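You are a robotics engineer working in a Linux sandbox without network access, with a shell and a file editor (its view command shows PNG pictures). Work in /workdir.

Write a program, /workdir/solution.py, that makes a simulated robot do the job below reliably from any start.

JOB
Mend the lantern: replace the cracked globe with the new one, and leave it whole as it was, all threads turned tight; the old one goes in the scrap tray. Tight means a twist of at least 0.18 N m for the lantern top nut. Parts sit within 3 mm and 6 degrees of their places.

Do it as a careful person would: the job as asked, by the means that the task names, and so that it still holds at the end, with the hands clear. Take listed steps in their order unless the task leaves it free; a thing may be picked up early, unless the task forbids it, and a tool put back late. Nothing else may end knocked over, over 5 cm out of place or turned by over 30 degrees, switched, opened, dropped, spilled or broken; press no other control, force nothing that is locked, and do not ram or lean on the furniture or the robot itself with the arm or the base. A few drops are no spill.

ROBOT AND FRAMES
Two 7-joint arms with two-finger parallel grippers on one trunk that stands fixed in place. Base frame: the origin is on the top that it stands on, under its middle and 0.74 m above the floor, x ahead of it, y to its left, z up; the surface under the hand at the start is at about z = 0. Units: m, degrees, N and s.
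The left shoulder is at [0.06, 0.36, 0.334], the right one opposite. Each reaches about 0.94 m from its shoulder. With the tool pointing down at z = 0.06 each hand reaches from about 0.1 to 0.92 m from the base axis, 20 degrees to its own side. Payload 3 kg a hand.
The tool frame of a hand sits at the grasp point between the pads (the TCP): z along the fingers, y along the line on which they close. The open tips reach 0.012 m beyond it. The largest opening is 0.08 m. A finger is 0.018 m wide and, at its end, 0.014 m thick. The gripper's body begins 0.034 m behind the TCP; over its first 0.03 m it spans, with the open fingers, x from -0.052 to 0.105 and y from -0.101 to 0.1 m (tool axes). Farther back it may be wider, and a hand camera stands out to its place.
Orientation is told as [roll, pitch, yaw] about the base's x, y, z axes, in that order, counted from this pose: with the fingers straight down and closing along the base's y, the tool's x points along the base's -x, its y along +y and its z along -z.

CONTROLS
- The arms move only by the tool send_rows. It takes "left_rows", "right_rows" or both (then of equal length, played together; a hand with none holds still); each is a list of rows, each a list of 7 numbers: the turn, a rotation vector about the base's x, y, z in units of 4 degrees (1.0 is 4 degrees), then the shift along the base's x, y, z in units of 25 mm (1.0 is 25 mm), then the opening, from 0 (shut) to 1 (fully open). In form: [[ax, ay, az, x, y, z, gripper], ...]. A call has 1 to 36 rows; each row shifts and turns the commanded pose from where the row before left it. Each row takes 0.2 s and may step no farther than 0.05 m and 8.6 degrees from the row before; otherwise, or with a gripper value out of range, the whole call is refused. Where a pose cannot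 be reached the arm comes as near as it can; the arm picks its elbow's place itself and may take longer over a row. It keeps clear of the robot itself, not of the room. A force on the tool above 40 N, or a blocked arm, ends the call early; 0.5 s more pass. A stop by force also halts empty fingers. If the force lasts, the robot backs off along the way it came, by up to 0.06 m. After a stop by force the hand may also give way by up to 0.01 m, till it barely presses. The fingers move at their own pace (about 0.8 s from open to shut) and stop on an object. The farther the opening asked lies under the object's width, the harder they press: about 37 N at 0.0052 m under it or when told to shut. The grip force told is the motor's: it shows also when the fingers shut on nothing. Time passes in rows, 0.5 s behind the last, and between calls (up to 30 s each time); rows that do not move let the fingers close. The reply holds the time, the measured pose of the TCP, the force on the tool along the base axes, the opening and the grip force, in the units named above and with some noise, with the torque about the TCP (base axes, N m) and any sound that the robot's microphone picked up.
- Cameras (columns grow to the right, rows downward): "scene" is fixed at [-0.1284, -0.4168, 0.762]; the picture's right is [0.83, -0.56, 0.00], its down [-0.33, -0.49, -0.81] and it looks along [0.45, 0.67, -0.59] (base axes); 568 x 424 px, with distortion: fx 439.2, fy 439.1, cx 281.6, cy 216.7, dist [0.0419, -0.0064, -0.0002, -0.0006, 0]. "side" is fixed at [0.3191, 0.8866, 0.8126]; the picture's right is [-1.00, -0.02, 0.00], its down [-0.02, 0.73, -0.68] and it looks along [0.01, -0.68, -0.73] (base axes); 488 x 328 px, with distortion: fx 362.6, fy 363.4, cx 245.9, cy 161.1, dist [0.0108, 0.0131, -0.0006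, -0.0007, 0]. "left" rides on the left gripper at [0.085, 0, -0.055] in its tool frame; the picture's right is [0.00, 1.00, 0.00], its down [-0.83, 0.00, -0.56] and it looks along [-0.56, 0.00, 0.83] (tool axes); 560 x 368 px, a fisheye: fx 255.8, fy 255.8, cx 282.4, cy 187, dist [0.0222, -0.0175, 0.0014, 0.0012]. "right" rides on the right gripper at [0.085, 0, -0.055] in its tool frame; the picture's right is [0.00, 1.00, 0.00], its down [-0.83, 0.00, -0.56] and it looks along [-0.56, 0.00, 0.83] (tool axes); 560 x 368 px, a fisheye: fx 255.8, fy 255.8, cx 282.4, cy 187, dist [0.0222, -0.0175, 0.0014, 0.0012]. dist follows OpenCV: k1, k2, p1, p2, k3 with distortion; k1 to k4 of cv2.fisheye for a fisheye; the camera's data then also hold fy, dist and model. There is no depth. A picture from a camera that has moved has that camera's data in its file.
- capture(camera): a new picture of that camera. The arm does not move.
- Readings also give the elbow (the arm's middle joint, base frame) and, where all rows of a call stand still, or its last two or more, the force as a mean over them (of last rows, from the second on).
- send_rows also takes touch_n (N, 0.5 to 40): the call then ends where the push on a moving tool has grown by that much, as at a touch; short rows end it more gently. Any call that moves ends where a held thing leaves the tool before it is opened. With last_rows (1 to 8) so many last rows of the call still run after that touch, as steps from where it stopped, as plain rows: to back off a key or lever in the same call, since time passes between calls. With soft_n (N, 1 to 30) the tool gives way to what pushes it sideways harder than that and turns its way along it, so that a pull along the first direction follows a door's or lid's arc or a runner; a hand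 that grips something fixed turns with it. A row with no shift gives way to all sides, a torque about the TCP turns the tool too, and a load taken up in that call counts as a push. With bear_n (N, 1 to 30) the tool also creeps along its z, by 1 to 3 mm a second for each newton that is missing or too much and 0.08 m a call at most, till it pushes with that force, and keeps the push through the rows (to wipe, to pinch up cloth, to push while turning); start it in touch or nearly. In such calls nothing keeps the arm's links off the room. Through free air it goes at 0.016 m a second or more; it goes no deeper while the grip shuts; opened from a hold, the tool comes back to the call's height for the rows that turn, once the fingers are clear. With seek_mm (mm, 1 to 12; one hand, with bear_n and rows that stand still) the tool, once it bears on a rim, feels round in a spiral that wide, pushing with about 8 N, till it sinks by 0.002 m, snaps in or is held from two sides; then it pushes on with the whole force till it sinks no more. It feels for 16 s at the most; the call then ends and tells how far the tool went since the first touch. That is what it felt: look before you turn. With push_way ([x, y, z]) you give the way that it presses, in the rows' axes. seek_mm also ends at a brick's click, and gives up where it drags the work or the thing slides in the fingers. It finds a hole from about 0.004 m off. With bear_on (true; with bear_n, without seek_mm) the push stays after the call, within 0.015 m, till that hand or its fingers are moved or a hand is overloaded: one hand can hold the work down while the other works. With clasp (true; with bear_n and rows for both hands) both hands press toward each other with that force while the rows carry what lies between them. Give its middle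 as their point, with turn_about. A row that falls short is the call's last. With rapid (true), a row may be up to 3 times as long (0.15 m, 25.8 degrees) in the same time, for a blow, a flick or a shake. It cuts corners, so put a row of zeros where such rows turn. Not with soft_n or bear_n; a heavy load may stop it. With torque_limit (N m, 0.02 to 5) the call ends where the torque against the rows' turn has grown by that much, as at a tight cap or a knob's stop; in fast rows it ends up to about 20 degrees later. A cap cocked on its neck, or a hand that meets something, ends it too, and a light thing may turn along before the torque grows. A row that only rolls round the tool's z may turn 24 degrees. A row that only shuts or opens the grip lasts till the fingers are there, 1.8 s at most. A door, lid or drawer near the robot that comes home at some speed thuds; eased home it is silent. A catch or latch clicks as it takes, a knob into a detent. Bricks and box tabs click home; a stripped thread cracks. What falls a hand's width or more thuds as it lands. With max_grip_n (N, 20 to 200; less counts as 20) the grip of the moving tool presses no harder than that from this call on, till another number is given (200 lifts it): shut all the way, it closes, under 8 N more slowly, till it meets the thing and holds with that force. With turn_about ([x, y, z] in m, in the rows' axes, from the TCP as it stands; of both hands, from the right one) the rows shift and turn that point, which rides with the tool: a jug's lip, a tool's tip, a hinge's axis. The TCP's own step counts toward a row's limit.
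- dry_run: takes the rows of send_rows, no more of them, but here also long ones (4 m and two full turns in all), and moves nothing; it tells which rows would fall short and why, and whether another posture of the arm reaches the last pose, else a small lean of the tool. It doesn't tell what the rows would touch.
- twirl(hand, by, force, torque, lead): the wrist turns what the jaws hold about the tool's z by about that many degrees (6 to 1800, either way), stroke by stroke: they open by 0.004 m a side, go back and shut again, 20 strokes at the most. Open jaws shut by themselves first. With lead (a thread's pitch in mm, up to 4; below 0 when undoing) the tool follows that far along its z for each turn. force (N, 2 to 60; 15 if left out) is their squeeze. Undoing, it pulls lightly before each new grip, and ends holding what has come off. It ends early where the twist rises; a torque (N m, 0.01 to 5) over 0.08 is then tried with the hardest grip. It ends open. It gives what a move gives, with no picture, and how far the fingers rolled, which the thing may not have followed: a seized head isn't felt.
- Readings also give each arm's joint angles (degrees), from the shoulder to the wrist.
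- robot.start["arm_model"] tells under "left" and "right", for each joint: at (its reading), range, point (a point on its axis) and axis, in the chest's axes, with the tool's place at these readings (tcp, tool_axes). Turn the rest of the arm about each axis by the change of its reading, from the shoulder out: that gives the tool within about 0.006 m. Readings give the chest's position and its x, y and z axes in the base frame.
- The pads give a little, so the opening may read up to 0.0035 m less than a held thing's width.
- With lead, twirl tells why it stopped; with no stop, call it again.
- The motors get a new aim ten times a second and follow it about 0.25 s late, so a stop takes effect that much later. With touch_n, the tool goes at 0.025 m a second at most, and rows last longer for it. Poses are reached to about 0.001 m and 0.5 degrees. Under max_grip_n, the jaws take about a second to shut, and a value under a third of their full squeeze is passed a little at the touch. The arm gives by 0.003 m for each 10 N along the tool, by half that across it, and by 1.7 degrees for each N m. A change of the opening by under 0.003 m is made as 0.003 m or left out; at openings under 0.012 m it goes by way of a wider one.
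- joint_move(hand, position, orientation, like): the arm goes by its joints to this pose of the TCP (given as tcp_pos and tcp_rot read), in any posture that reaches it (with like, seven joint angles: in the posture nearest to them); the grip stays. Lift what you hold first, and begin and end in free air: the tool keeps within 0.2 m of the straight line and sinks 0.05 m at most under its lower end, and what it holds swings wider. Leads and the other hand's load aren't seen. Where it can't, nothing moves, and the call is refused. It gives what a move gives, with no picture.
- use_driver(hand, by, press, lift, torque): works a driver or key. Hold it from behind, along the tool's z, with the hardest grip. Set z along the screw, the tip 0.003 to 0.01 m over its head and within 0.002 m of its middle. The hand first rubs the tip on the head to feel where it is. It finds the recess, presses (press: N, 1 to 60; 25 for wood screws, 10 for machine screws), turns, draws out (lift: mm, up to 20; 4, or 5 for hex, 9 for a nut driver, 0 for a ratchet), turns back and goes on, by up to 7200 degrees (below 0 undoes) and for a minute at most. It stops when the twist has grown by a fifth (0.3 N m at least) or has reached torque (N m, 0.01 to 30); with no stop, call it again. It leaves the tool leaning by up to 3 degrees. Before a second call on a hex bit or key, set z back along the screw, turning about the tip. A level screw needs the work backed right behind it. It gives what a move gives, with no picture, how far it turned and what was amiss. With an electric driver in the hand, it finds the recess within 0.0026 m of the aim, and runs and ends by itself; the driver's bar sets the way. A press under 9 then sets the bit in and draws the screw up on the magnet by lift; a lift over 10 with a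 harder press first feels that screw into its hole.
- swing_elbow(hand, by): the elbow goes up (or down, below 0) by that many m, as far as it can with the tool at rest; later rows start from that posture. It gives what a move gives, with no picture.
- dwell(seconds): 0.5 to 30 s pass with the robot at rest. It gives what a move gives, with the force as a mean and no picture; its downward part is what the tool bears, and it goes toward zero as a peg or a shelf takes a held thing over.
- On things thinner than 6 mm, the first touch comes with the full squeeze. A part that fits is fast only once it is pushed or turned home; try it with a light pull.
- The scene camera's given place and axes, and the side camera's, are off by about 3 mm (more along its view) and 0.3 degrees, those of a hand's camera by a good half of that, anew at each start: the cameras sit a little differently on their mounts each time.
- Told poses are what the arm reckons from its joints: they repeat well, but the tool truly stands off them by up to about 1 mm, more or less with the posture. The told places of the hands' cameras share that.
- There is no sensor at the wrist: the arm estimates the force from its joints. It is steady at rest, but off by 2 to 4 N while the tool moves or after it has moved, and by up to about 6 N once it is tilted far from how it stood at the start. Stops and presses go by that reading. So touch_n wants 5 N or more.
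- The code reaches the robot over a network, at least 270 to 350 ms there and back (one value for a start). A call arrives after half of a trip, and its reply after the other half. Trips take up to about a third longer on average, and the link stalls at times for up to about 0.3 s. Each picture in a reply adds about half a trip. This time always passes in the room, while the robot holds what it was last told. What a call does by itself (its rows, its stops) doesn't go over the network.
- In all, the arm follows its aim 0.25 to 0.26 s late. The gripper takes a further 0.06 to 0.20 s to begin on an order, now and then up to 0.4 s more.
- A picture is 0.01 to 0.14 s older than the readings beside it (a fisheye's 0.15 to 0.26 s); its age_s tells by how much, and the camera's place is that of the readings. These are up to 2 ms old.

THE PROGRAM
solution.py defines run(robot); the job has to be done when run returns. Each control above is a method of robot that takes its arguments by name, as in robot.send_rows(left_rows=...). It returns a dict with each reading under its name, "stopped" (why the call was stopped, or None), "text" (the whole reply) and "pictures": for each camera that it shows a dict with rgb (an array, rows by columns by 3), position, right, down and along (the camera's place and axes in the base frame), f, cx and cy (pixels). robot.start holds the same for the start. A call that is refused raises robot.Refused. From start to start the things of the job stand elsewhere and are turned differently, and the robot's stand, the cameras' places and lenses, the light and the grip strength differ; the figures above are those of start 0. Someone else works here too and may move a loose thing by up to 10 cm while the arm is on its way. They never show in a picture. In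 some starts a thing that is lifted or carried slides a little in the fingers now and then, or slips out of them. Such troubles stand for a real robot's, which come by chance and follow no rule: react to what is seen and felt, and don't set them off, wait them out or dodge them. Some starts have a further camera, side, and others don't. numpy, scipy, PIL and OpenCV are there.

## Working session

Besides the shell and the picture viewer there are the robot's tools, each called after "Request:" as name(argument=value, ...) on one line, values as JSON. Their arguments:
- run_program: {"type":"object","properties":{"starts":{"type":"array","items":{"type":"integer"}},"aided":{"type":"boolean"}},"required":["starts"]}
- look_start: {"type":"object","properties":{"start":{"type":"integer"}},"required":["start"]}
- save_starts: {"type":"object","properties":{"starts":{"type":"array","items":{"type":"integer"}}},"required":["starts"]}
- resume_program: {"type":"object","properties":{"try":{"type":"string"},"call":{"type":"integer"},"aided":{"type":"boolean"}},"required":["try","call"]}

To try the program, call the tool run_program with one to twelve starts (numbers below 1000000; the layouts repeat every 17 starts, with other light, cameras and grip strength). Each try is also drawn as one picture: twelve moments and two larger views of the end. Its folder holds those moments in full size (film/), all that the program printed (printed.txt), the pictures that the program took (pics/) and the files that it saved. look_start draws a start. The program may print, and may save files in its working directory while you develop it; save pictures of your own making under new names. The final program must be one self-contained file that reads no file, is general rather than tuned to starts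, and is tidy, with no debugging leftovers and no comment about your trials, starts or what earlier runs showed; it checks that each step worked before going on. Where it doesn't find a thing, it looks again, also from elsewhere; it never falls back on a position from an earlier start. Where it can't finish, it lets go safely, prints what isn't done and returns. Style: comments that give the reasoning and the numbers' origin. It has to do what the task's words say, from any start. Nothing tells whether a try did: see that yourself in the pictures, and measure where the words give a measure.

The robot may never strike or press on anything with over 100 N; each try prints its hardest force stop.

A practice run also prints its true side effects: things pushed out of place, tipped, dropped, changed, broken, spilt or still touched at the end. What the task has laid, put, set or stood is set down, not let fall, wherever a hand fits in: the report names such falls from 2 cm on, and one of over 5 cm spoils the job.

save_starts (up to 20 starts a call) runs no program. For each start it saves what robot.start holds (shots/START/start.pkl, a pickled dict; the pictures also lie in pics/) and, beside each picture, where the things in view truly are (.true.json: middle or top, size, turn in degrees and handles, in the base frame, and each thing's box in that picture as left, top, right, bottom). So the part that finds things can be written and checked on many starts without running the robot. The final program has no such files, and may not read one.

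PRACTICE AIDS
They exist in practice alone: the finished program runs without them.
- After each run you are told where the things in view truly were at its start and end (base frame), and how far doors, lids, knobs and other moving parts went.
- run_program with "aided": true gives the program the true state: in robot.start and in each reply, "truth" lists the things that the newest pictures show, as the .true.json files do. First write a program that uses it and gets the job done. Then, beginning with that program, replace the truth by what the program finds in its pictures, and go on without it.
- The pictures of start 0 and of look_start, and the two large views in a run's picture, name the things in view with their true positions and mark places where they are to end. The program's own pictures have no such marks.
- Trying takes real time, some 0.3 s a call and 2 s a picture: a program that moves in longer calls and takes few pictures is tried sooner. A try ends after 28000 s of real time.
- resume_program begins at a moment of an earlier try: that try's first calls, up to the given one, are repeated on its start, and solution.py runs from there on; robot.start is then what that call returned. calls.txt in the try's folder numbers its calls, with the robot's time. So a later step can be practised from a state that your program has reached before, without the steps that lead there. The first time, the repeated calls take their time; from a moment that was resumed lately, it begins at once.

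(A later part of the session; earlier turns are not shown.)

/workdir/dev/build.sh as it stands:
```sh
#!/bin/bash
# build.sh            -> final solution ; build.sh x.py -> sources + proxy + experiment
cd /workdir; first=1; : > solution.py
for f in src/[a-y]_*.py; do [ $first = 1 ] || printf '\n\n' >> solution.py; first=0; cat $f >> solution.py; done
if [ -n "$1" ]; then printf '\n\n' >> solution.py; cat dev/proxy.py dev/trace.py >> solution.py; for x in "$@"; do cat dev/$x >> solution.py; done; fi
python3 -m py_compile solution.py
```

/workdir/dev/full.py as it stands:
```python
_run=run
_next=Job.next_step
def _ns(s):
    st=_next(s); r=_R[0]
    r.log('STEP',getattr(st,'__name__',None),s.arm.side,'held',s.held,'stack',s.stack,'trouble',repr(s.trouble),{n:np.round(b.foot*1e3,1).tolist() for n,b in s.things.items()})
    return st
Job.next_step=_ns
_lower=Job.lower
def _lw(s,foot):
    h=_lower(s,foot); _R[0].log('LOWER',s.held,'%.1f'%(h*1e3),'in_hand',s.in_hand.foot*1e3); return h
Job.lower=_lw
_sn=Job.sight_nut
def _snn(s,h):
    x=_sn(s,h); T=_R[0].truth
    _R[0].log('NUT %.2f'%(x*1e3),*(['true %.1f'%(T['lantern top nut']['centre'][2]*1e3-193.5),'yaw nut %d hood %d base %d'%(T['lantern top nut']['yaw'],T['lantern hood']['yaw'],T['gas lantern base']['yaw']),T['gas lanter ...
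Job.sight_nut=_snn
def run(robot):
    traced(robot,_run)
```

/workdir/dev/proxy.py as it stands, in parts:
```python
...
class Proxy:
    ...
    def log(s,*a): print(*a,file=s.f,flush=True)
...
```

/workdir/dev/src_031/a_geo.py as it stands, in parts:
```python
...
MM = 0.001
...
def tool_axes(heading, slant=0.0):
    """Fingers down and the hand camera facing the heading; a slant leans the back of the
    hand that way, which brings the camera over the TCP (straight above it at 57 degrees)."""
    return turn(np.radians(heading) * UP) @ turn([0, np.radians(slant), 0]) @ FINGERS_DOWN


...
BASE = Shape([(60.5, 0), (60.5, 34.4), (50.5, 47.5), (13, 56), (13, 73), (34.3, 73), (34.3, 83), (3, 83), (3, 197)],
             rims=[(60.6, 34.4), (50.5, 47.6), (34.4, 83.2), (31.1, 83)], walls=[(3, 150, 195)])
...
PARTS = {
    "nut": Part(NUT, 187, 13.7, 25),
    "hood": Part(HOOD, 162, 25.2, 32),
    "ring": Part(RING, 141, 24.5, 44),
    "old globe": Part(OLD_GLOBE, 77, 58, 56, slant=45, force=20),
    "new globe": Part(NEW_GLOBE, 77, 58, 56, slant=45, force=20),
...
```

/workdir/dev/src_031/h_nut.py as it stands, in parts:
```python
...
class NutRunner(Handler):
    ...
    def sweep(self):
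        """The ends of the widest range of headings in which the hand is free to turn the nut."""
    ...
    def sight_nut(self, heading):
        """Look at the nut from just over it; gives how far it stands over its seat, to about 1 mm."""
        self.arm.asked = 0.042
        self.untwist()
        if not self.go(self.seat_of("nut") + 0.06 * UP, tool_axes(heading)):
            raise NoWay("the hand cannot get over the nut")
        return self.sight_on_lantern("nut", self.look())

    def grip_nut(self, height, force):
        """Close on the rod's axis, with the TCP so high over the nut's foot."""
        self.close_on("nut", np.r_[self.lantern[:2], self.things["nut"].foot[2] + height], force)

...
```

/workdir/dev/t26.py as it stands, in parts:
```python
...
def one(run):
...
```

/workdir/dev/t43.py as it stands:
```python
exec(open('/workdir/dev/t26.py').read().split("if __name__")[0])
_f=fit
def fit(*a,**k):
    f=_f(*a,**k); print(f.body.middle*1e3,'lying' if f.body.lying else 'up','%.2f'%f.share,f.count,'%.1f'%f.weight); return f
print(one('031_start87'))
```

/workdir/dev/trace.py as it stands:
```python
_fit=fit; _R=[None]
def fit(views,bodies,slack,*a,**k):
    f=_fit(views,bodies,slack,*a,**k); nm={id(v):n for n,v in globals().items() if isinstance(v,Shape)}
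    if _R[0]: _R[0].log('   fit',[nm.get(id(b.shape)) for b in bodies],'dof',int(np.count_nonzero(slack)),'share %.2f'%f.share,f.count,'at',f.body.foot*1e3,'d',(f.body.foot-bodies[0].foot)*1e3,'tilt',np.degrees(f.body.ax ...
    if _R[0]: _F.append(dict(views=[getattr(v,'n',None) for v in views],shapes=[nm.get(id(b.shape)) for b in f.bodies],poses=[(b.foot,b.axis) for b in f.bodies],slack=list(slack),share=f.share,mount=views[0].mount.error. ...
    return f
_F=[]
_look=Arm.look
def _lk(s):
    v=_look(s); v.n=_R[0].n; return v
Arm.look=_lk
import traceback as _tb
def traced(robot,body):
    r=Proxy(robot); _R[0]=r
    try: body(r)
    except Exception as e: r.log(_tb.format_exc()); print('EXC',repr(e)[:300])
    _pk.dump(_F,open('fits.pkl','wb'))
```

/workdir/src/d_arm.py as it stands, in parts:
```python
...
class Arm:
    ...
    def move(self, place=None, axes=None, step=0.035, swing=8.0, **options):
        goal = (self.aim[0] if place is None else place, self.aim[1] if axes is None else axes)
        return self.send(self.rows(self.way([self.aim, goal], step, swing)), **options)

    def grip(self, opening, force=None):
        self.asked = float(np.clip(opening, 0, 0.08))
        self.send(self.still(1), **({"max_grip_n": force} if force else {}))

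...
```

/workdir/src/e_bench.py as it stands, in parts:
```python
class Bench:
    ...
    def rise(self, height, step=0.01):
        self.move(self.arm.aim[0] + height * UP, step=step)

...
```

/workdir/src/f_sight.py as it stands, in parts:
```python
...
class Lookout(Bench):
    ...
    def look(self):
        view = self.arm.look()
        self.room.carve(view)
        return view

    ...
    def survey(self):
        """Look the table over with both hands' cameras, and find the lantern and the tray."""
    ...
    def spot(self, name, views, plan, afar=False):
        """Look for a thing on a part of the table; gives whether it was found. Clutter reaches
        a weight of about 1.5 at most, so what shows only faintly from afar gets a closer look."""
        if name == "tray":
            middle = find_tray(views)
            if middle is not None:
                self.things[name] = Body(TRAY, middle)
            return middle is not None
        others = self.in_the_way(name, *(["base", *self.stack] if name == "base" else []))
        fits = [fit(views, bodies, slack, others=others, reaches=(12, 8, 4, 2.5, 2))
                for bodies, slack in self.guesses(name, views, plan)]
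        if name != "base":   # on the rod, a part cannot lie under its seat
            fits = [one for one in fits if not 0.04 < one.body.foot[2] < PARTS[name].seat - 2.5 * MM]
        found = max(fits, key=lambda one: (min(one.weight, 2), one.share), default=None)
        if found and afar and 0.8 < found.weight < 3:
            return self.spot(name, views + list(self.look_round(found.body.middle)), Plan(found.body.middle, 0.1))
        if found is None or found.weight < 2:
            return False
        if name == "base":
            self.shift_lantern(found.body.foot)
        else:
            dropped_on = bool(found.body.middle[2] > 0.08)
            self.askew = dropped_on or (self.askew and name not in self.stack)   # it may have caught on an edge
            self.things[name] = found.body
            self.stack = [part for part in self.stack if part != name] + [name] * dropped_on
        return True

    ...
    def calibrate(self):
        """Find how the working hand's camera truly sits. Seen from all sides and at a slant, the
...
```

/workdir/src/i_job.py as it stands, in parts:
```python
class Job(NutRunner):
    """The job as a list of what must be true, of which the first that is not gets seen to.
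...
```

```bash
cd /workdir; sed -i "1s/.*/exec(open('\/workdir\/dev\/t26.py').read().rsplit('if __name__',1)[0])/" dev/t43.py; python3 dev/t43.py | head -14;  grep -E '^(1[0-9][0-9]|[6-9][0-9]) t|^NUT' runs/032_start212/log.txt | sed -E 's/ q \[.*//' | cut -c1-150 | sed -n 1,75p
```

```text
[220.69 127.54  35.4 ] up 0.00 0 -0.0
[216.12 127.44  35.31] up 0.00 0 -0.0
[216.64 122.27  35.07] up 0.00 0 -0.0
[200.91 127.35  35.09] up 0.42 107 0.2
[216.1  125.75  35.4 ] up 0.00 0 -0.0
[222.49 123.13  38.76] up 0.00 0 -0.0
[214.85 117.55  28.08] lying 0.52 33 0.7
[223.18 140.12  27.88] lying 0.73 48 2.3
[233.83 120.2   28.06] lying 0.57 51 1.2
[219.74 128.37  28.02] lying 0.41 37 0.0
[217.28 124.91 112.01] up 0.60 449 4.3
[534.18 -67.71   8.85] up 0.91 341 9.4
[534.18 -67.72   8.84] up 0.91 341 9.3
[509.32  61.12  10.37] up 0.36 315 -0.7
61 t67.2 send_rows r 9  [0.2675, 0.0692, 0.2544] [-0.2, 29.9, -156.0] F [-0.5, -0.6, 0.6] Mz -0.03 w 0.0801 0.1
62 t68.6 swing_elbow r 0 {'by': 0.2} [0.2677, 0.0692, 0.2546] [-0.2, 29.9, -155.9] F [-0.7, -0.2, 0.4] Mz -0.1 w 0.0801 0.1
64 t70.0 send_rows r 1  [0.2667, 0.0688, 0.2531] [0.4, 30.4, -155.6] F [-0.4, -0.6, 2.4] Mz -0.06 w 0.0801 0.1
67 t78.3 swing_elbow r 0 {'by': 0.2} [0.2667, 0.0689, 0.2532] [0.3, 30.4, -155.7] F [-0.5, -0.4, 2.3] Mz -0.07 w 0.0801 0.0
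69 t83.1 send_rows r 18  [0.2678, 0.0707, 0.2547] [-0.1, 13.6, 78.5] F [1.4, -1.0, -0.5] Mz -0.15 w 0.0421 0.1
71 t87.3 send_rows r 15  [0.2673, 0.0719, 0.2539] [-0.4, -0.2, -25.9] F [0.6, -0.6, 1.4] Mz 0.06 w 0.0421 0.0
73 t88.6 send_rows r 1  [0.2679, 0.0709, 0.2483] [-0.3, -0.2, -25.7] F [0.4, -0.7, 1.8] Mz 0.16 w 0.0421 0.2
NUT 0.30 true -0.5 yaw nut -158 hood -158 base -158 [0.269, 0.07]
75 t90.3 send_rows r 1  [0.268, 0.071, 0.2485] [-0.2, -0.2, -25.7] F [0.5, -0.6, 1.7] Mz 0.17 w 0.0421 0.0
76 t93.0 send_rows r 9 {'touch_n': 8} [0.2677, 0.0713, 0.2066] [-0.2, -0.2, -25.7] F [-0.9, 0.6, 1.8] Mz 0.08 w 0.0421 0.0
77 t94.4 send_rows r 1 {'max_grip_n': 200} [0.2675, 0.0708, 0.2065] [-0.2, -0.2, -25.7] F [-1.6, -2.1, 1.8] Mz 0.07 w 0.0247 37.1
78 t95.8 send_rows r 3  [0.2679, 0.0718, 0.2067] [-0.2, -0.3, -25.7] F [-5.8, -10.4, 24.4] Mz 0.03 w 0.0247 36.9
79 t96.9 send_rows r 1  [0.268, 0.0718, 0.2067] [-0.2, -0.4, -18.8] F [-5.1, -6.3, 20.1] Mz -0.1 w 0.0242 37.2
80 t97.9 send_rows r 1  [0.2689, 0.0711, 0.2068] [-0.1, -0.4, -12.0] F [-2.2, -9.7, 22.5] Mz -0.22 w 0.0239 36.8
81 t99.0 send_rows r 1  [0.2711, 0.0729, 0.2063] [0.1, -0.5, -5.2] F [5.2, -3.5, 13.9] Mz -0.27 w 0.0239 36.8
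82 t100.0 send_rows r 1  [0.2707, 0.0725, 0.2064] [0.1, -0.5, 1.5] F [3.0, -4.1, 18.4] Mz -0.44 w 0.0239 36.8
83 t101.0 send_rows r 1  [0.2706, 0.072, 0.2064] [0.0, -0.5, 8.5] F [2.8, -4.9, 19.7] Mz -0.33 w 0.0239 37.1
84 t102.1 send_rows r 1  [0.2706, 0.0718, 0.2064] [-0.1, -0.5, 15.5] F [4.8, -7.9, 19.8] Mz -0.28 w 0.0239 36.8
85 t103.1 send_rows r 1  [0.2708, 0.0716, 0.2065] [-0.2, -0.4, 22.7] F [2.3, -8.2, 20.1] Mz -0.28 w 0.0239 36.7
86 t104.2 send_rows r 1  [0.2708, 0.0715, 0.2066] [-0.3, -0.7, 29.9] F [3.9, -7.7, 20.7] Mz -0.34 w 0.0239 37.0
87 t105.2 send_rows r 1  [0.2709, 0.0717, 0.2067] [-0.4, -0.7, 37.0] F [6.7, -7.7, 19.6] Mz -0.23 w 0.0239 36.9
88 t106.2 send_rows r 1  [0.2715, 0.0711, 0.2066] [-0.3, -0.7, 43.9] F [4.5, -6.2, 17.2] Mz -0.28 w 0.0239 37.1
89 t107.3 send_rows r 1  [0.2713, 0.0718, 0.2069] [-0.6, -0.6, 50.8] F [4.5, -8.3, 21.1] Mz -0.24 w 0.0239 36.8
90 t108.3 send_rows r 1  [0.2716, 0.0719, 0.2071] [-0.6, -0.6, 57.8] F [4.3, -8.2, 19.4] Mz -0.16 w 0.0239 36.9
91 t109.8 send_rows r 3  [0.2697, 0.0707, 0.2077] [-0.5, -0.5, 58.2] F [4.6, -1.4, 0.9] Mz -0.21 w 0.0239 37.2
92 t111.0 send_rows r 1  [0.2679, 0.072, 0.2076] [-0.2, -0.1, 58.2] F [1.5, -0.5, 0.3] Mz -0.17 w 0.0419 0.1
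93 t112.8 send_rows r 5  [0.2675, 0.0718, 0.2472] [-0.2, 0.0, 58.2] F [1.0, -0.1, -1.0] Mz -0.14 w 0.0419 0.0
96 t116.6 send_rows r 11  [0.2678, 0.0709, 0.2483] [0.3, 0.0, -25.9] F [1.2, -1.5, 0.7] Mz -0.23 w 0.0419 0.0
NUT 0.11 true 0.5 yaw nut -88 hood -147 base -148 [0.276, 0.074]
98 t118.3 send_rows r 1  [0.2745, 0.075, 0.2483] [0.2, 0.0, -25.7] F [-0.1, -1.4, 0.0] Mz -0.16 w 0.0419 0.1
99 t120.9 send_rows r 9 {'touch_n': 8} [0.2747, 0.0751, 0.2067] [0.3, 0.0, -25.7] F [0.2, -1.3, -0.3] Mz 0.05 w 0.0419 0.1
100 t122.8 send_rows r 1 {'max_grip_n': 200} [0.2744, 0.0747, 0.2066] [0.3, 0.0, -25.7] F [-0.4, -2.5, 1.1] Mz 0.04 w 0.0247 37.0
101 t124.3 send_rows r 3  [0.2746, 0.0753, 0.2066] [0.1, -0.1, -25.7] F [-4.1, -10.4, 24.1] Mz 0.01 w 0.0247 37.6
102 t131.9 send_rows r 34  [0.2768, 0.0761, 0.2075] [0.4, 0.1, -118.0] F [1.4, -9.0, 27.7] Mz -0.02 w 0.0239 37.4
103 t133.4 send_rows r 3  [0.2761, 0.075, 0.2076] [0.4, 0.2, -117.9] F [5.0, -0.9, 1.6] Mz 0.03 w 0.0239 37.4
104 t135.4 send_rows r 1  [0.277, 0.0746, 0.2073] [0.2, 0.1, -117.8] F [0.2, -0.3, 1.5] Mz 0.06 w 0.0421 0.1
105 t137.3 send_rows r 5  [0.2748, 0.075, 0.2471] [0.2, 0.1, -117.9] F [-0.6, -1.2, -0.3] Mz -0.13 w 0.0421 0.1
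107 t139.7 send_rows r 6  [0.2748, 0.0746, 0.4499] [0.2, 0.2, -117.9] F [0.5, -1.3, 0.4] Mz 0.03 w 0.0421 0.1
108 t141.3 swing_elbow r 0 {'by': 0.2} [0.2745, 0.0749, 0.4493] [0.2, 0.0, -117.9] F [0.5, -0.6, 0.2] Mz 0.09 w 0.0421 0.0
110 t146.1 send_rows r 18  [0.3995, -0.1553, 0.45] [0.1, 14.3, 114.1] F [-0.4, -0.8, 0.6] Mz -0.02 w 0.0421 0.0
111 t147.4 swing_elbow r 0 {'by': 0.2} [0.3996, -0.1551, 0.4501] [0.1, 14.2, 114.0] F [-0.1, -1.5, -0.6] Mz -0.02 w 0.0421 0.1
113 t151.8 send_rows r 16  [0.5104, -0.3605, 0.4499] [0.1, 26.8, 0.0] F [2.3, 0.2, 0.6] Mz 0.02 w 0.0421 0.0
114 t156.3 joint_move r 0  [0.5094, -0.3608, 0.4501] [0.1, 26.8, -0.1] F [1.4, -1.3, 0.5] Mz -0.08 w 0.0421 0.0
117 t160.9 send_rows r 15  [0.2754, 0.075, 0.4501] [0.0, -0.1, -25.6] F [1.6, 0.4, 0.1] Mz 0.12 w 0.0421 0.0
118 t162.8 swing_elbow r 0 {'by': 0.2} [0.2758, 0.0745, 0.4505] [-0.1, -0.1, -25.7] F [-0.5, -0.1, -0.7] Mz -0.01 w 0.0421 0.0
120 t165.2 send_rows r 6  [0.2743, 0.0747, 0.2469] [-0.2, -0.1, -25.7] F [0.3, -0.7, 1.3] Mz 0.05 w 0.0421 0.1
NUT 0.74 true 0.5 yaw nut 172 hood -146 base -146 [0.277, 0.074]
122 t166.8 send_rows r 1  [0.2761, 0.0756, 0.2471] [-0.1, -0.1, -25.6] F [0.2, -0.7, 2.1] Mz -0.05 w 0.0421 0.0
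123 t169.5 send_rows r 9 {'touch_n': 8} [0.2763, 0.0757, 0.2074] [-0.1, -0.1, -25.6] F [1.3, 0.5, -0.9] Mz -0.05 w 0.0421 0.0
124 t171.4 send_rows r 1 {'max_grip_n': 200} [0.2761, 0.0752, 0.2075] [-0.1, -0.1, -25.6] F [-0.5, -2.5, 0.2] Mz -0.08 w 0.025 37.1
125 t172.9 send_rows r 3  [0.2762, 0.0756, 0.2075] [-0.1, -0.1, -25.6] F [-3.7, -7.9, 20.2] Mz -0.08 w 0.0247 36.9
126 t180.7 send_rows r 34  [0.2779, 0.0763, 0.2081] [0.1, 0.3, -117.9] F [0.7, -7.5, 23.8] Mz -0.08 w 0.0247 36.6
127 t182.1 send_rows r 3  [0.2774, 0.0761, 0.2082] [0.2, 0.2, -117.8] F [3.6, 0.0, 2.6] Mz -0.07 w 0.0247 36.5
128 t183.6 send_rows r 1  [0.2757, 0.0753, 0.2064] [0.2, 0.2, -117.8] F [1.1, -0.8, 0.7] Mz 0.0 w 0.0419 0.2
129 t185.4 send_rows r 5  [0.2757, 0.0753, 0.2473] [0.2, 0.2, -117.8] F [0.9, 0.0, 0.1] Mz -0.11 w 0.0419 0.0
132 t190.6 send_rows r 18  [0.276, 0.0753, 0.2471] [0.2, 0.0, 100.1] F [-1.5, -0.3, -0.9] Mz 0.15 w 0.0419 0.1
134 t195.0 send_rows r 16  [0.2764, 0.0756, 0.2474] [0.0, 0.1, -26.0] F [-0.2, -1.3, -0.1] Mz -0.05 w 0.0419 0.0
NUT 1.50 true 1.5 yaw nut 80 hood -145 base -146 [0.278, 0.075]
136 t196.6 send_rows r 1  [0.2765, 0.0756, 0.2474] [0.0, 0.2, -25.7] F [-0.1, -1.4, -0.1] Mz -0.06 w 0.0419 0.0
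137 t199.1 send_rows r 8 {'touch_n': 8} [0.2765, 0.0758, 0.2077] [0.0, 0.2, -25.8] F [0.3, -0.1, 1.2] Mz 0.07 w 0.0419 0.1
138 t201.0 send_rows r 1 {'max_grip_n': 200} [0.2765, 0.0758, 0.2079] [0.3, 0.2, -25.8] F [-0.7, -2.1, 1.1] Mz 0.07 w 0.0242 36.7
139 t202.6 send_rows r 3  [0.2775, 0.0781, 0.2083] [0.3, 0.0, -25.8] F [-3.4, -11.4, 29.3] Mz 0.01 w 0.0242 37.1
140 t210.2 send_rows r 34  [0.2792, 0.0791, 0.2091] [0.5, 0.7, -118.1] F [6.3, 6.6, 20.1] Mz -0.1 w 0.0242 37.2
141 t211.6 send_rows r 3  [0.2779, 0.0775, 0.2099] [0.4, 0.2, -117.9] F [3.5, 1.8, 3.8] Mz -0.04 w 0.0242 36.9
142 t213.7 send_rows r 1  [0.2781, 0.0784, 0.2096] [0.5, 0.1, -117.9] F [0.9, -1.2, -0.7] Mz -0.01 w 0.0421 0.0
143 t215.6 send_rows r 5  [0.2763, 0.0755, 0.247] [0.1, 0.1, -117.9] F [0.8, -1.3, -0.4] Mz -0.15 w 0.0421 0.0
145 t218.0 send_rows r 6  [0.2771, 0.0756, 0.4488] [0.0, 0.2, -117.9] F [-0.6, -1.8, -1.3] Mz -0.12 w 0.0421 0.1
146 t220.0 swing_elbow r 0 {'by': 0.2} [0.2764, 0.0761, 0.4489] [0.0, 0.1, -117.8] F [-0.4, -0.2, -0.9] Mz 0.02 w 0.0421 0.1
148 t224.8 send_rows r 18  [0.4009, -0.154, 0.45] [-0.1, 14.1, 114.0] F [1.5, -0.4, 0.0] Mz -0.27 w 0.0421 0.0
149 t226.1 swing_elbow r 0 {'by': 0.2} [0.401, -0.1539, 0.4499] [-0.1, 14.2, 113.7] F [0.6, -0.2, 0.5] Mz -0.23 w 0.0421 0.1
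151 t230.4 send_rows r 16  [0.511, -0.3595, 0.4501] [0.0, 27.0, -0.2] F [1.6, -1.8, -0.5] Mz -0.06 w 0.0421 0.2
152 t235.0 joint_move r 0  [0.5105, -0.359, 0.4506] [-0.4, 27.1, -0.2] F [0.5, -3.7, 1.3] Mz -0.32 w 0.0421 0.1
155 t239.5 send_rows r 15  [0.2761, 0.0758, 0.4501] [0.2, -0.3, -25.8] F [1.2, -1.2, -1.3] Mz -0.03 w 0.0421 0.0
156 t240.7 swing_elbow r 0 {'by': 0.2} [0.2762, 0.0755, 0.4498] [0.3, -0.2, -25.6] F [0.8, -1.1, -0.4] Mz 0.01 w 0.0421 0.0
158 t243.1 send_rows r 6  [0.2767, 0.0763, 0.2478] [-0.1, 0.1, -26.1] F [1.5, -0.8, 0.8] Mz -0.05 w 0.0421 0.0
```

```bash
cd /workdir; cat > dev/t44.py <<'E'
import glob,re,sys,numpy as np
for f in sorted(glob.glob('/workdir/runs/%s_start*/log.txt'%sys.argv[1])):
    B=[tuple(map(int,m)) for m in re.findall(r"'base': \((-?\d+), (-?\d+), \d+, (-?\d+),",open(f).read())]
    if B:
        B=np.array(B); y=np.degrees(np.unwrap(np.radians(B[:,2])))
        print(f.split('/')[-2][:3]+'/'+f.split('/')[-2][9:],'%2.0fmm %+3.0f (max %+.0f)'%(np.linalg.norm(B[-1,:2]-B[0,:2]),y[-1]-y[0],(y-y[0])[np.abs(y-y[0]).argmax()]),end=' | ')
E
python3 dev/t44.py '0[23][0129]'; ls runs/029_start61 | grep -v '^v'; tail -3 runs/029_start61/printed.txt
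```

```text
020/0  1mm  +1 (max +1) | 020/14 16mm  -2 (max +11) | 020/3 12mm  -4 (max -4) | 020/5 21mm -1078 (max -1213) | 021/5  0mm  +0 (max +0) | 022/5  0mm  +0 (max +0) | 029/52  3mm  +0 (max +1) | 029/56  2mm  -3 (max -3) | 029/59 24mm  +9 (max +21) | 029/61 67mm -383 (max -383) | 029/63  5mm  -3 (max -3) | 029/66  9mm  -2 (max +3) | 029/67 18mm -11 (max -11) | 029/68  8mm -10 (max -10) | 029/69 15mm  -3 (max +8) | 029/70 13mm  +1 (max +9) | 029/76 11mm  +0 (max +4) | 029/78 10mm  -5 (max -5) | 030/61  4mm  +0 (max +2) | 030/69 17mm  +7 (max +13) | 030/71  7mm  +2 (max +4) | 030/72  9mm +10 (max +10) | 030/73  1mm  -2 (max -2) | 030/74 14mm  +5 (max +9) | 030/75  5mm  +2 (max +4) | 030/77 24mm +17 (max +24) | 030/79 16mm  +7 (max +16) | 030/81 16mm  -5 (max +8) | 030/82  4mm  -1 (max +3) | 030/97 21mm  +8 (max +18) | 031/72 14mm  -1 (max +8) | 031/83  9mm  -1 (max +3) | 031/84 15mm  -2 (max +10) | 031/85  1mm  -3 (max -3) | 031/86  8mm  +1 (max +4) | 031/87 16mm  -2 (max +8) | 031/88 19mm  -9 (max -9) | 031/89 13mm  +2 (max +7) | 031/93 18mm  +5 (max +10) | 031/94  1mm  +1 (max +1) | 031/95 11mm  +8 (max +8) | 031/96 17mm +17 (max +17) | 032/204 24mm  -4 (max +18) | 032/205  4mm  -1 (max +1) | 032/206  8mm  -2 (max +2) | 032/207  4mm  +1 (max +2) | 032/208 24mm  +0 (max +20) | 032/209  8mm  -1 (max +5) | 032/210 14mm  +5 (max +9) | 032/211 14mm  +1 (max +9) | 032/212 20mm +23 (max +26) | 032/94  3mm  -1 (max +1) | 032/95 22mm  +0 (max +15) | 032/96 16mm  +5 (max +11) | calls.txt
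film
film.png
fits.pkl
log.txt
pics
printed.txt
solution.py
Trying again: the hand was stopped: the held thing left the tool.
Trying again: the base is not where it was.
Not done, as again and again the hand was stopped: the held thing left the tool: the nut is not tight.
```

```bash
cd /workdir; python3 - <<'E'
p='src/f_sight.py'; s=open(p).read()
old=s[s.index('        if name != "base":   # on the rod'):s.index('        found = max(fits')]
s=s.replace(old,'''        if name != "base":   # a part is either beside the lantern, or on it and no lower than its seat
            fits = [one for one in fits if np.linalg.norm((one.body.middle - self.lantern)[:2]) > BASE.radius
                    or one.body.foot[2] > PARTS[name].seat - 2.5 * MM]
''')
open(p,'w').write(s)
E
python3 dev/lint.py; python3 dev/t26.py '03[12]' 2>&1 | cut -c1-170 | tail -20
cat > dev/x_turn.py <<'E'
def body(robot):
    j=Job(robot); j.survey(); j.calibrate(); first,last=j.sweep(); j.sight_nut(last); j.grip_nut(PARTS['nut'].grip,200)
    j.rise(0.008,step=0.002); j.move(axes=tool_axes(last-70),swing=4); j.move(j.arm.aim[0]+[0.07,0,0],step=0.006); j.rise(-0.008,step=0.002); j.arm.grip(0.05); j.rise(0.08); j.look()
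def run(robot):
    traced(robot,body)
E
dev/build.sh x_turn.py
```

```text
031_start72 303 nut was [286. 114.] -> True [285. 114. 200.] true [0.283, 0.114, 0.199] 1s
031_start72 361 hood was [285. 114.] -> True [285. 113. 175.] true [0.283, 0.113, 0.175] 1s
031_start87 407 old globe was [218. 125.] -> True [217. 125. 112.] true [0.216, 0.124, 0.112] 2s
031_start87 508 ring was [538. -76.] -> True [534. -68.   9.] true [0.532, -0.068, 0.011] 1s
031_start87 592 nut was [ 558. -175.] -> True [ 557. -174.    5.] true [0.555, -0.175, 0.007] 1s
031_start89 546 hood was [ 502. -126.] -> True [507. -73.  10.] true [0.505, -0.073, 0.013] 1s
031_start95 352 new globe was [247. 343.] -> True [247. 343.  35.] true [0.245, 0.342, 0.035] 1s
031_start96 399 new globe was [416. 285.] -> False [416. 285.  35.] true [-3.284, -15.279, -60.745] 1s
032_start204 413 ring was [405.  58.] -> True [407.  58.   8.] true [0.406, 0.056, 0.011] 1s
032_start206 411 new globe was [337. 103.] -> True [408. 176.  33.] true [0.406, 0.176, 0.035] 1s
032_start209 435 hood was [ 493. -147.] -> True [ 575. -189.   11.] true [0.575, -0.191, 0.013] 1s
032_start212 303 hood was [281.  85.] -> True [281.  84. 175.] true [0.282, 0.084, 0.175] 1s
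032_start94 358 hood was [273.  79.] -> True [273.  79. 174.] true [0.273, 0.08, 0.175] 1s
```

Request:
run_program(starts=[205], aided=true)

```text
start 205: the program ran to its end; ended at 92 s after 78 calls; force stops 0; side effects: none; picture: runs/033_start205/film.png
truly, at the start (base frame, m): gas lantern base middle [0.278, 0.079, 0.099], turned -42.0 degrees; new globe middle [0.123, 0.197, 0.035], turned -84.0 degrees; vent ring middle [0.278, 0.079, 0.152], turned -42.0 degrees; lantern hood middle [0.278, 0.079, 0.174], turned -42.0 degrees; lantern top nut middle [0.278, 0.079, 0.193], turned -42.0 degrees; cracked globe middle [0.278, 0.079, 0.112], turned -42.0 degrees; scrap tray top [0.27, -0.16, 0.004], turned -90.0 degrees; leaflet middle [0.607, 0.33, 0.133], turned -87.0 degrees
truly, at the end (base frame, m): gas lantern base middle [0.349, 0.077, 0.099], turned -112.0 degrees; new globe middle [0.123, 0.197, 0.035], turned -84.0 degrees; vent ring middle [0.349, 0.077, 0.152], turned -112.0 degrees; lantern hood middle [0.349, 0.077, 0.174], turned -112.0 degrees; lantern top nut middle [0.349, 0.077, 0.193], turned -112.0 degrees; cracked globe middle [0.349, 0.077, 0.112], turned -112.0 degrees; scrap tray top [0.27, -0.16, 0.004], turned -90.0 degrees; scrap tray middle [0.27, -0.16, 0.015], turned -90.0 degrees; leaflet middle [0.607, 0.33, 0.133], turned -87.0 degrees
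```

```bash
cd /workdir; dev/build.sh full.py; df -h /workdir | tail -1
```

```text
/dev/vda        252G  8.4G   73G  11% /
```

Request:
run_program(starts=[213,214,215,216,217,218,219,220,221,222,223,224], aided=true)

```text
start 213: the program ran to its end; ended at 1240 s after 799 calls; force stops 1, the hardest at 45 N; side effects: none; picture: runs/034_start213/film.png
truly, at the start (base frame, m): gas lantern base middle [0.273, 0.08, 0.099], turned -138.0 degrees; new globe middle [0.383, 0.065, 0.035], turned -108.0 degrees; lantern hood middle [0.273, 0.08, 0.174], turned -138.0 degrees; lantern top nut middle [0.273, 0.08, 0.193], turned -138.0 degrees; cracked globe middle [0.273, 0.08, 0.112], turned -138.0 degrees; scrap tray top [0.255, -0.147, 0.004], turned 62.0 degrees; leaflet middle [0.62, 0.203, 0.133], turned -104.0 degrees
truly, at the end (base frame, m): gas lantern base middle [0.281, 0.097, 0.099], turned -148.0 degrees; new globe middle [0.28, 0.097, 0.112], turned -161.0 degrees; lantern hood middle [0.28, 0.097, 0.174], turned -152.0 degrees; lantern top nut middle [0.281, 0.097, 0.193], turned 53.0 degrees; cracked globe middle [0.256, -0.148, 0.039], turned -179.0 degrees; scrap tray top [0.255, -0.147, 0.004], turned 62.0 degrees; scrap tray middle [0.255, -0.147, 0.015], turned 62.0 degrees; leaflet middle [0.62, 0.203, 0.133], turned -104.0 degrees
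Trying again: the hand was stopped: the force on the tool passed its limit at 45 N (the readings are from after the stop).
The nut is tight: it stood a twist of 0.31 and then of 0.29 N m.
Done: the lantern is whole with the new globe, and the old globe is in the tray.

start 214: the program ran to its end; ended at 1258 s after 835 calls; force stops 0; side effects: none; picture: runs/034_start214/film.png
truly, at the start (base frame, m): gas lantern base middle [0.31, 0.141, 0.099], turned -71.0 degrees; new globe middle [0.245, 0.342, 0.035], turned -81.0 degrees; vent ring middle [0.31, 0.141, 0.152], turned -71.0 degrees; lantern hood middle [0.31, 0.141, 0.174], turned -71.0 degrees; lantern top nut middle [0.31, 0.141, 0.193], turned -71.0 degrees; cracked globe middle [0.31, 0.141, 0.112], turned -71.0 degrees; scrap tray top [0.27, -0.06, 0.004], turned -90.0 degrees; leaflet middle [0.611, 0.326, 0.133], turned -90.0 degrees; scrap tray middle [0.27, -0.06, 0.015], turned -90.0 degrees
truly, at the end (base frame, m): gas lantern base middle [0.319, 0.149, 0.099], turned -75.0 degrees; new globe middle [0.319, 0.15, 0.112], turned 125.0 degrees; vent ring middle [0.319, 0.15, 0.151], turned -80.0 degrees; lantern hood middle [0.319, 0.15, 0.174], turned 122.0 degrees; lantern top nut middle [0.319, 0.149, 0.193], turned -44.0 degrees; cracked globe middle [0.272, -0.061, 0.039], turned -149.0 degrees; scrap tray top [0.27, -0.06, 0.004], turned -90.0 degrees; scrap tray middle [0.27, -0.06, 0.015], turned -90.0 degrees; leaflet middle [0.611, 0.326, 0.133], turned -90.0 degrees
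Trying again: the ring slipped out of the fingers.
The nut is tight: it stood a twist of 0.28 and then of 0.30 N m.
Done: the lantern is whole with the new globe, and the old globe is in the tray.

start 215: the program ran to its end; ended at 1190 s after 752 calls; force stops 0; side effects: none; picture: runs/034_start215/film.png
truly, at the start (base frame, m): gas lantern base middle [0.376, 0.183, 0.099], turned -49.0 degrees; new globe middle [0.415, 0.283, 0.035], turned -75.0 degrees; vent ring middle [0.376, 0.183, 0.152], turned -49.0 degrees; lantern hood middle [0.376, 0.183, 0.174], turned -49.0 degrees; lantern top nut middle [0.376, 0.183, 0.193], turned -49.0 degrees; cracked globe middle [0.376, 0.183, 0.112], turned -49.0 degrees; scrap tray top [0.32, -0.06, 0.004], turned -90.0 degrees; leaflet middle [0.623, 0.268, 0.133], turned -85.0 degrees
truly, at the end (base frame, m): gas lantern base middle [0.386, 0.194, 0.099], turned -39.0 degrees; new globe middle [0.385, 0.195, 0.112], turned -83.0 degrees; vent ring middle [0.385, 0.195, 0.151], turned -13.0 degrees; lantern hood middle [0.385, 0.194, 0.174], turned -37.0 degrees; lantern top nut middle [0.386, 0.194, 0.193], turned -16.0 degrees; cracked globe middle [0.32, -0.06, 0.039], turned -43.0 degrees; scrap tray top [0.32, -0.06, 0.004], turned -90.0 degrees; leaflet middle [0.623, 0.268, 0.133], turned -85.0 degrees; scrap tray middle [0.32, -0.06, 0.015], turned -90.0 degrees
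Trying again: the ring is not where it was.
The nut is tight: it stood a twist of 0.27 and then of 0.32 N m.
Done: the lantern is whole with the new globe, and the old globe is in the tray.

start 216: the program ran to its end; ended at 1345 s after 860 calls; force stops 0; side effects: none; picture: runs/034_start216/film.png
truly, at the start (base frame, m): gas lantern base middle [0.194, 0.135, 0.099], turned -149.0 degrees; new globe middle [0.486, 0.175, 0.028], turned -11.0 degrees; lantern hood middle [0.194, 0.135, 0.175], turned -149.0 degrees; lantern top nut middle [0.194, 0.135, 0.193], turned -149.0 degrees; cracked globe middle [0.194, 0.135, 0.112], turned -150.0 degrees; scrap tray top [0.27, -0.16, 0.004], turned -90.0 degrees; leaflet middle [0.605, 0.242, 0.133], turned -81.0 degrees
truly, at the end (base frame, m): gas lantern base middle [0.201, 0.142, 0.099], turned -155.0 degrees; new globe middle [0.202, 0.142, 0.112], turned -18.0 degrees; lantern hood middle [0.201, 0.142, 0.174], turned -140.0 degrees; lantern top nut middle [0.201, 0.142, 0.193], turned 145.0 degrees; cracked globe middle [0.271, -0.162, 0.039], turned -166.0 degrees; scrap tray top [0.27, -0.16, 0.004], turned -90.0 degrees; scrap tray middle [0.27, -0.16, 0.015], turned -90.0 degrees
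The nut is tight: it stood a twist of 0.33 and then of 0.30 N m.
Done: the lantern is whole with the new globe, and the old globe is in the tray.

start 217: the program ran to its end; ended at 1220 s after 807 calls; force stops 2, the hardest at 46 N; side effects: none; picture: runs/034_start217/film.png
truly, at the start (base frame, m): gas lantern base middle [0.202, 0.092, 0.099], turned -93.0 degrees; new globe middle [0.295, 0.15, 0.035], turned -65.0 degrees; vent ring middle [0.202, 0.092, 0.152], turned -93.0 degrees; lantern hood middle [0.202, 0.092, 0.174], turned -93.0 degrees; lantern top nut middle [0.202, 0.092, 0.193], turned -93.0 degrees; cracked globe middle [0.202, 0.092, 0.112], turned -93.0 degrees; scrap tray top [0.352, -0.135, 0.004], turned 110.0 degrees; leaflet middle [0.561, 0.239, 0.133], turned -70.0 degrees; leaflet middle [0.981, -0.1, 0.133], turned 90.0 degrees
truly, at the end (base frame, m): gas lantern base middle [0.202, 0.106, 0.099], turned -120.0 degrees; new globe middle [0.202, 0.105, 0.112], turned -118.0 degrees; lantern hood middle [0.202, 0.106, 0.174], turned -115.0 degrees; lantern top nut middle [0.202, 0.106, 0.193], turned 115.0 degrees; cracked globe middle [0.351, -0.137, 0.039], turned -126.0 degrees; scrap tray top [0.352, -0.135, 0.004], turned 110.0 degrees; scrap tray middle [0.352, -0.135, 0.015], turned 110.0 degrees; leaflet middle [0.561, 0.239, 0.133], turned -70.0 degrees
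Trying again: the hand was stopped: the force on the tool passed its limit at 46 N (the readings are from after the stop).
Trying again: the hood slipped out of the fingers.
Trying again: the hood slipped out of the fingers.
Trying again: the hand was stopped: the force on the tool passed its limit at 40 N (the readings are from after the stop).
The nut is tight: it stood a twist of 0.29 and then of 0.29 N m.
Done: the lantern is whole with the new globe, and the old globe is in the tray.

start 218: the program ran to its end; ended at 1243 s after 769 calls; force stops 0; side effects: none; picture: runs/034_start218/film.png
truly, at the start (base frame, m): gas lantern base middle [0.236, 0.13, 0.099], turned -114.0 degrees; new globe middle [0.267, 0.216, 0.035], turned -122.0 degrees; vent ring middle [0.236, 0.13, 0.152], turned -114.0 degrees; lantern hood middle [0.236, 0.13, 0.174], turned -114.0 degrees; lantern top nut middle [0.236, 0.13, 0.193], turned -114.0 degrees; cracked globe middle [0.236, 0.13, 0.112], turned -114.0 degrees; scrap tray top [0.22, -0.21, 0.004], turned -90.0 degrees; leaflet middle [0.516, 0.277, 0.133], turned -98.0 degrees
truly, at the end (base frame, m): gas lantern base middle [0.244, 0.135, 0.099], turned -115.0 degrees; new globe middle [0.244, 0.135, 0.112], turned 144.0 degrees; lantern hood middle [0.244, 0.135, 0.174], turned -116.0 degrees; lantern top nut middle [0.244, 0.135, 0.193], turned -86.0 degrees; cracked globe middle [0.22, -0.217, 0.039], turned -49.0 degrees; scrap tray top [0.22, -0.21, 0.004], turned -90.0 degrees; leaflet middle [0.516, 0.277, 0.133], turned -98.0 degrees
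The nut is tight: it stood a twist of 0.29 and then of 0.43 N m.
Done: the lantern is whole with the new globe, and the old globe is in the tray.

start 219: the program ran to its end; ended at 1184 s after 741 calls; force stops 0; side effects: none; picture: runs/034_start219/film.png
truly, at the start (base frame, m): gas lantern base middle [0.268, 0.079, 0.099], turned -134.0 degrees; new globe middle [0.382, 0.15, 0.035], turned -93.0 degrees; lantern hood middle [0.268, 0.079, 0.174], turned -134.0 degrees; lantern top nut middle [0.268, 0.079, 0.193], turned -134.0 degrees; cracked globe middle [0.268, 0.079, 0.112], turned -134.0 degrees; scrap tray top [0.316, -0.192, 0.004], turned -92.0 degrees; leaflet middle [0.651, 0.211, 0.133], turned -98.0 degrees; scrap tray middle [0.316, -0.192, 0.015], turned -92.0 degrees
truly, at the end (base frame, m): gas lantern base middle [0.281, 0.087, 0.099], turned -131.0 degrees; new globe middle [0.282, 0.087, 0.112], turned -123.0 degrees; lantern hood middle [0.282, 0.087, 0.174], turned -135.0 degrees; lantern top nut middle [0.281, 0.087, 0.193], turned -93.0 degrees; cracked globe middle [0.315, -0.192, 0.039], turned -111.0 degrees; scrap tray top [0.316, -0.192, 0.004], turned -92.0 degrees; scrap tray middle [0.316, -0.192, 0.015], turned -92.0 degrees; leaflet middle [0.651, 0.211, 0.133], turned -98.0 degrees
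The nut is tight: it stood a twist of 0.31 and then of 0.29 N m.
Done: the lantern is whole with the new globe, and the old globe is in the tray.

start 220: the program ran to its end; ended at 888 s after 574 calls; force stops 0; side effects: none; picture: runs/034_start220/film.png
truly, at the start (base frame, m): gas lantern base middle [0.319, 0.116, 0.099], turned -140.0 degrees; new globe middle [0.41, 0.209, 0.035], turned -98.0 degrees; lantern hood middle [0.319, 0.116, 0.174], turned -140.0 degrees; lantern top nut middle [0.319, 0.116, 0.193], turned -140.0 degrees; cracked globe middle [0.319, 0.116, 0.112], turned -140.0 degrees; scrap tray top [0.32, -0.21, 0.004], turned -90.0 degrees; leaflet middle [0.666, 0.193, 0.133], turned -92.0 degrees
truly, at the end (base frame, m): gas lantern base middle [0.319, 0.116, 0.099], turned -139.0 degrees; new globe middle [0.319, 0.116, 0.112], turned -109.0 degrees; vent ring middle [0.535, -0.157, 0.011], turned -110.0 degrees; lantern hood middle [0.408, 0.005, 0.02], turned -166.0 degrees; lantern top nut middle [0.438, -0.023, 0.007], turned -104.0 degrees; cracked globe middle [0.319, -0.211, 0.039], turned -171.0 degrees; scrap tray top [0.32, -0.21, 0.004], turned -90.0 degrees; scrap tray middle [0.32, -0.21, 0.015], turned -90.0 degrees; leaflet middle [0.666, 0.193, 0.133], turned -92.0 degrees; potted parsley middle [0.68, -0.527, 0.121], turned -69.0 degrees
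Trying again: the hood slipped out of the fingers.
Trying again: the ring slipped out of the fingers.
Trying again: the ring is not where it was.
Trying again: the ring is not where it was.
Trying again: the ring is not where it was.
Trying again: the ring is not where it was.
Not done, as again and again the ring is not where it was: the ring is not on the lantern; the hood is not on the lantern; the nut is not on the lantern; the nut is not tight.

start 221: the program ran to its end; ended at 1121 s after 733 calls; force stops 0; side effects: none; picture: runs/034_start221/film.png
truly, at the start (base frame, m): gas lantern base middle [0.329, 0.187, 0.099], turned -11.0 degrees; new globe middle [0.209, 0.178, 0.035], turned -62.0 degrees; lantern hood middle [0.329, 0.187, 0.174], turned -11.0 degrees; lantern top nut middle [0.329, 0.187, 0.193], turned -11.0 degrees; cracked globe middle [0.329, 0.187, 0.112], turned -11.0 degrees; scrap tray top [0.27, -0.06, 0.004], turned -90.0 degrees; leaflet middle [0.567, 0.426, 0.133], turned -78.0 degrees
truly, at the end (base frame, m): gas lantern base middle [0.337, 0.19, 0.099], turned -9.0 degrees; new globe middle [0.337, 0.19, 0.112], turned -91.0 degrees; lantern hood middle [0.337, 0.19, 0.174], turned -7.0 degrees; lantern top nut middle [0.337, 0.19, 0.193], turned 5.0 degrees; cracked globe middle [0.267, -0.059, 0.039], turned -29.0 degrees; scrap tray top [0.27, -0.06, 0.004], turned -90.0 degrees; leaflet middle [0.567, 0.426, 0.133], turned -78.0 degrees; scrap tray middle [0.27, -0.06, 0.015], turned -90.0 degrees
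The nut is tight: it stood a twist of 0.36 and then of 0.38 N m.
Done: the lantern is whole with the new globe, and the old globe is in the tray.

start 222: the program ran to its end; ended at 1175 s after 766 calls; force stops 1, the hardest at 40 N; side effects: none; picture: runs/034_start222/film.png
truly, at the start (base frame, m): gas lantern base middle [0.278, 0.079, 0.099], turned -42.0 degrees; new globe middle [0.123, 0.197, 0.035], turned -84.0 degrees; lantern hood middle [0.278, 0.079, 0.174], turned -42.0 degrees; lantern top nut middle [0.278, 0.079, 0.193], turned -42.0 degrees; cracked globe middle [0.278, 0.079, 0.112], turned -42.0 degrees; scrap tray top [0.27, -0.16, 0.004], turned -90.0 degrees; leaflet middle [0.607, 0.33, 0.133], turned -87.0 degrees; potted parsley middle [0.63, -0.477, 0.121], turned -69.0 degrees
truly, at the end (base frame, m): gas lantern base middle [0.282, 0.088, 0.099], turned -38.0 degrees; new globe middle [0.282, 0.089, 0.112], turned -113.0 degrees; lantern hood middle [0.281, 0.089, 0.174], turned -38.0 degrees; lantern top nut middle [0.282, 0.088, 0.193], turned 133.0 degrees; cracked globe middle [0.269, -0.158, 0.039], turned -34.0 degrees; scrap tray top [0.27, -0.16, 0.004], turned -90.0 degrees; scrap tray middle [0.27, -0.16, 0.015], turned -90.0 degrees
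Trying again: the hand was stopped: the force on the tool passed its limit at 40 N (the readings are from after the stop).
The nut is tight: it stood a twist of 0.28 and then of 0.39 N m.
Done: the lantern is whole with the new globe, and the old globe is in the tray.

start 223: the program ran to its end; ended at 1260 s after 817 calls; force stops 1, the hardest at 40 N; side effects: none; picture: runs/034_start223/film.png
truly, at the start (base frame, m): gas lantern base middle [0.207, 0.118, 0.099], turned -153.0 degrees; new globe middle [0.336, 0.104, 0.035], turned -125.0 degrees; lantern hood middle [0.207, 0.118, 0.174], turned -153.0 degrees; lantern top nut middle [0.207, 0.118, 0.193], turned -153.0 degrees; cracked globe middle [0.207, 0.118, 0.112], turned -153.0 degrees; scrap tray top [0.336, -0.091, 0.004], turned -63.0 degrees; leaflet middle [0.596, 0.244, 0.133], turned -94.0 degrees
truly, at the end (base frame, m): gas lantern base middle [0.208, 0.119, 0.099], turned -153.0 degrees; new globe middle [0.208, 0.119, 0.112], turned 84.0 degrees; vent ring middle [0.208, 0.118, 0.152], turned -47.0 degrees; lantern hood middle [0.385, -0.107, 0.019], turned -20.0 degrees; lantern top nut middle [0.568, -0.14, 0.007], turned 42.0 degrees; cracked globe middle [0.309, -0.089, 0.039], turned 170.0 degrees; scrap tray top [0.339, -0.091, 0.004], turned -63.0 degrees; scrap tray middle [0.339, -0.091, 0.015], turned -63.0 degrees
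Trying again: the hand was stopped: the force on the tool passed its limit at 40 N (the readings are from after the stop).
Trying again: the hood slipped out of the fingers.
Trying again: the hood is nowhere to be seen.
Trying again: the hood is nowhere to be seen.
Trying again: the hood is nowhere to be seen.
Trying again: the hood is nowhere to be seen.
Not done, as again and again the hood is nowhere to be seen: the hood is not on the lantern; the nut is not on the lantern; the nut is not tight.

start 224: the program ran to its end; ended at 1098 s after 716 calls; force stops 0; side effects: none; picture: runs/034_start224/film.png
truly, at the start (base frame, m): gas lantern base middle [0.378, 0.156, 0.099], turned -60.0 degrees; new globe middle [0.213, 0.275, 0.035], turned -71.0 degrees; vent ring middle [0.378, 0.156, 0.152], turned -60.0 degrees; lantern hood middle [0.378, 0.156, 0.174], turned -60.0 degrees; lantern top nut middle [0.378, 0.156, 0.193], turned -60.0 degrees; cracked globe middle [0.378, 0.156, 0.112], turned -60.0 degrees; scrap tray top [0.27, -0.06, 0.004], turned -90.0 degrees; leaflet middle [0.595, 0.45, 0.133], turned -95.0 degrees; scrap tray middle [0.27, -0.06, 0.015], turned -90.0 degrees; potted parsley middle [0.63, -0.377, 0.121], turned -69.0 degrees
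truly, at the end (base frame, m): gas lantern base middle [0.377, 0.154, 0.099], turned -62.0 degrees; new globe middle [0.377, 0.154, 0.112], turned -127.0 degrees; vent ring middle [0.377, 0.154, 0.151], turned -63.0 degrees; lantern hood middle [0.377, 0.153, 0.174], turned -10.0 degrees; lantern top nut middle [0.377, 0.154, 0.193], turned -50.0 degrees; cracked globe middle [0.263, -0.034, 0.039], turned -62.0 degrees; scrap tray top [0.27, -0.06, 0.004], turned -90.0 degrees; scrap tray middle [0.27, -0.06, 0.015], turned -90.0 degrees; leaflet middle [0.595, 0.45, 0.133], turned -95.0 degrees
The nut is tight: it stood a twist of 0.29 and then of 0.28 N m.
Trying again: the old globe is not where it was.
Done: the lantern is whole with the new globe, and the old globe is in the tray.
```

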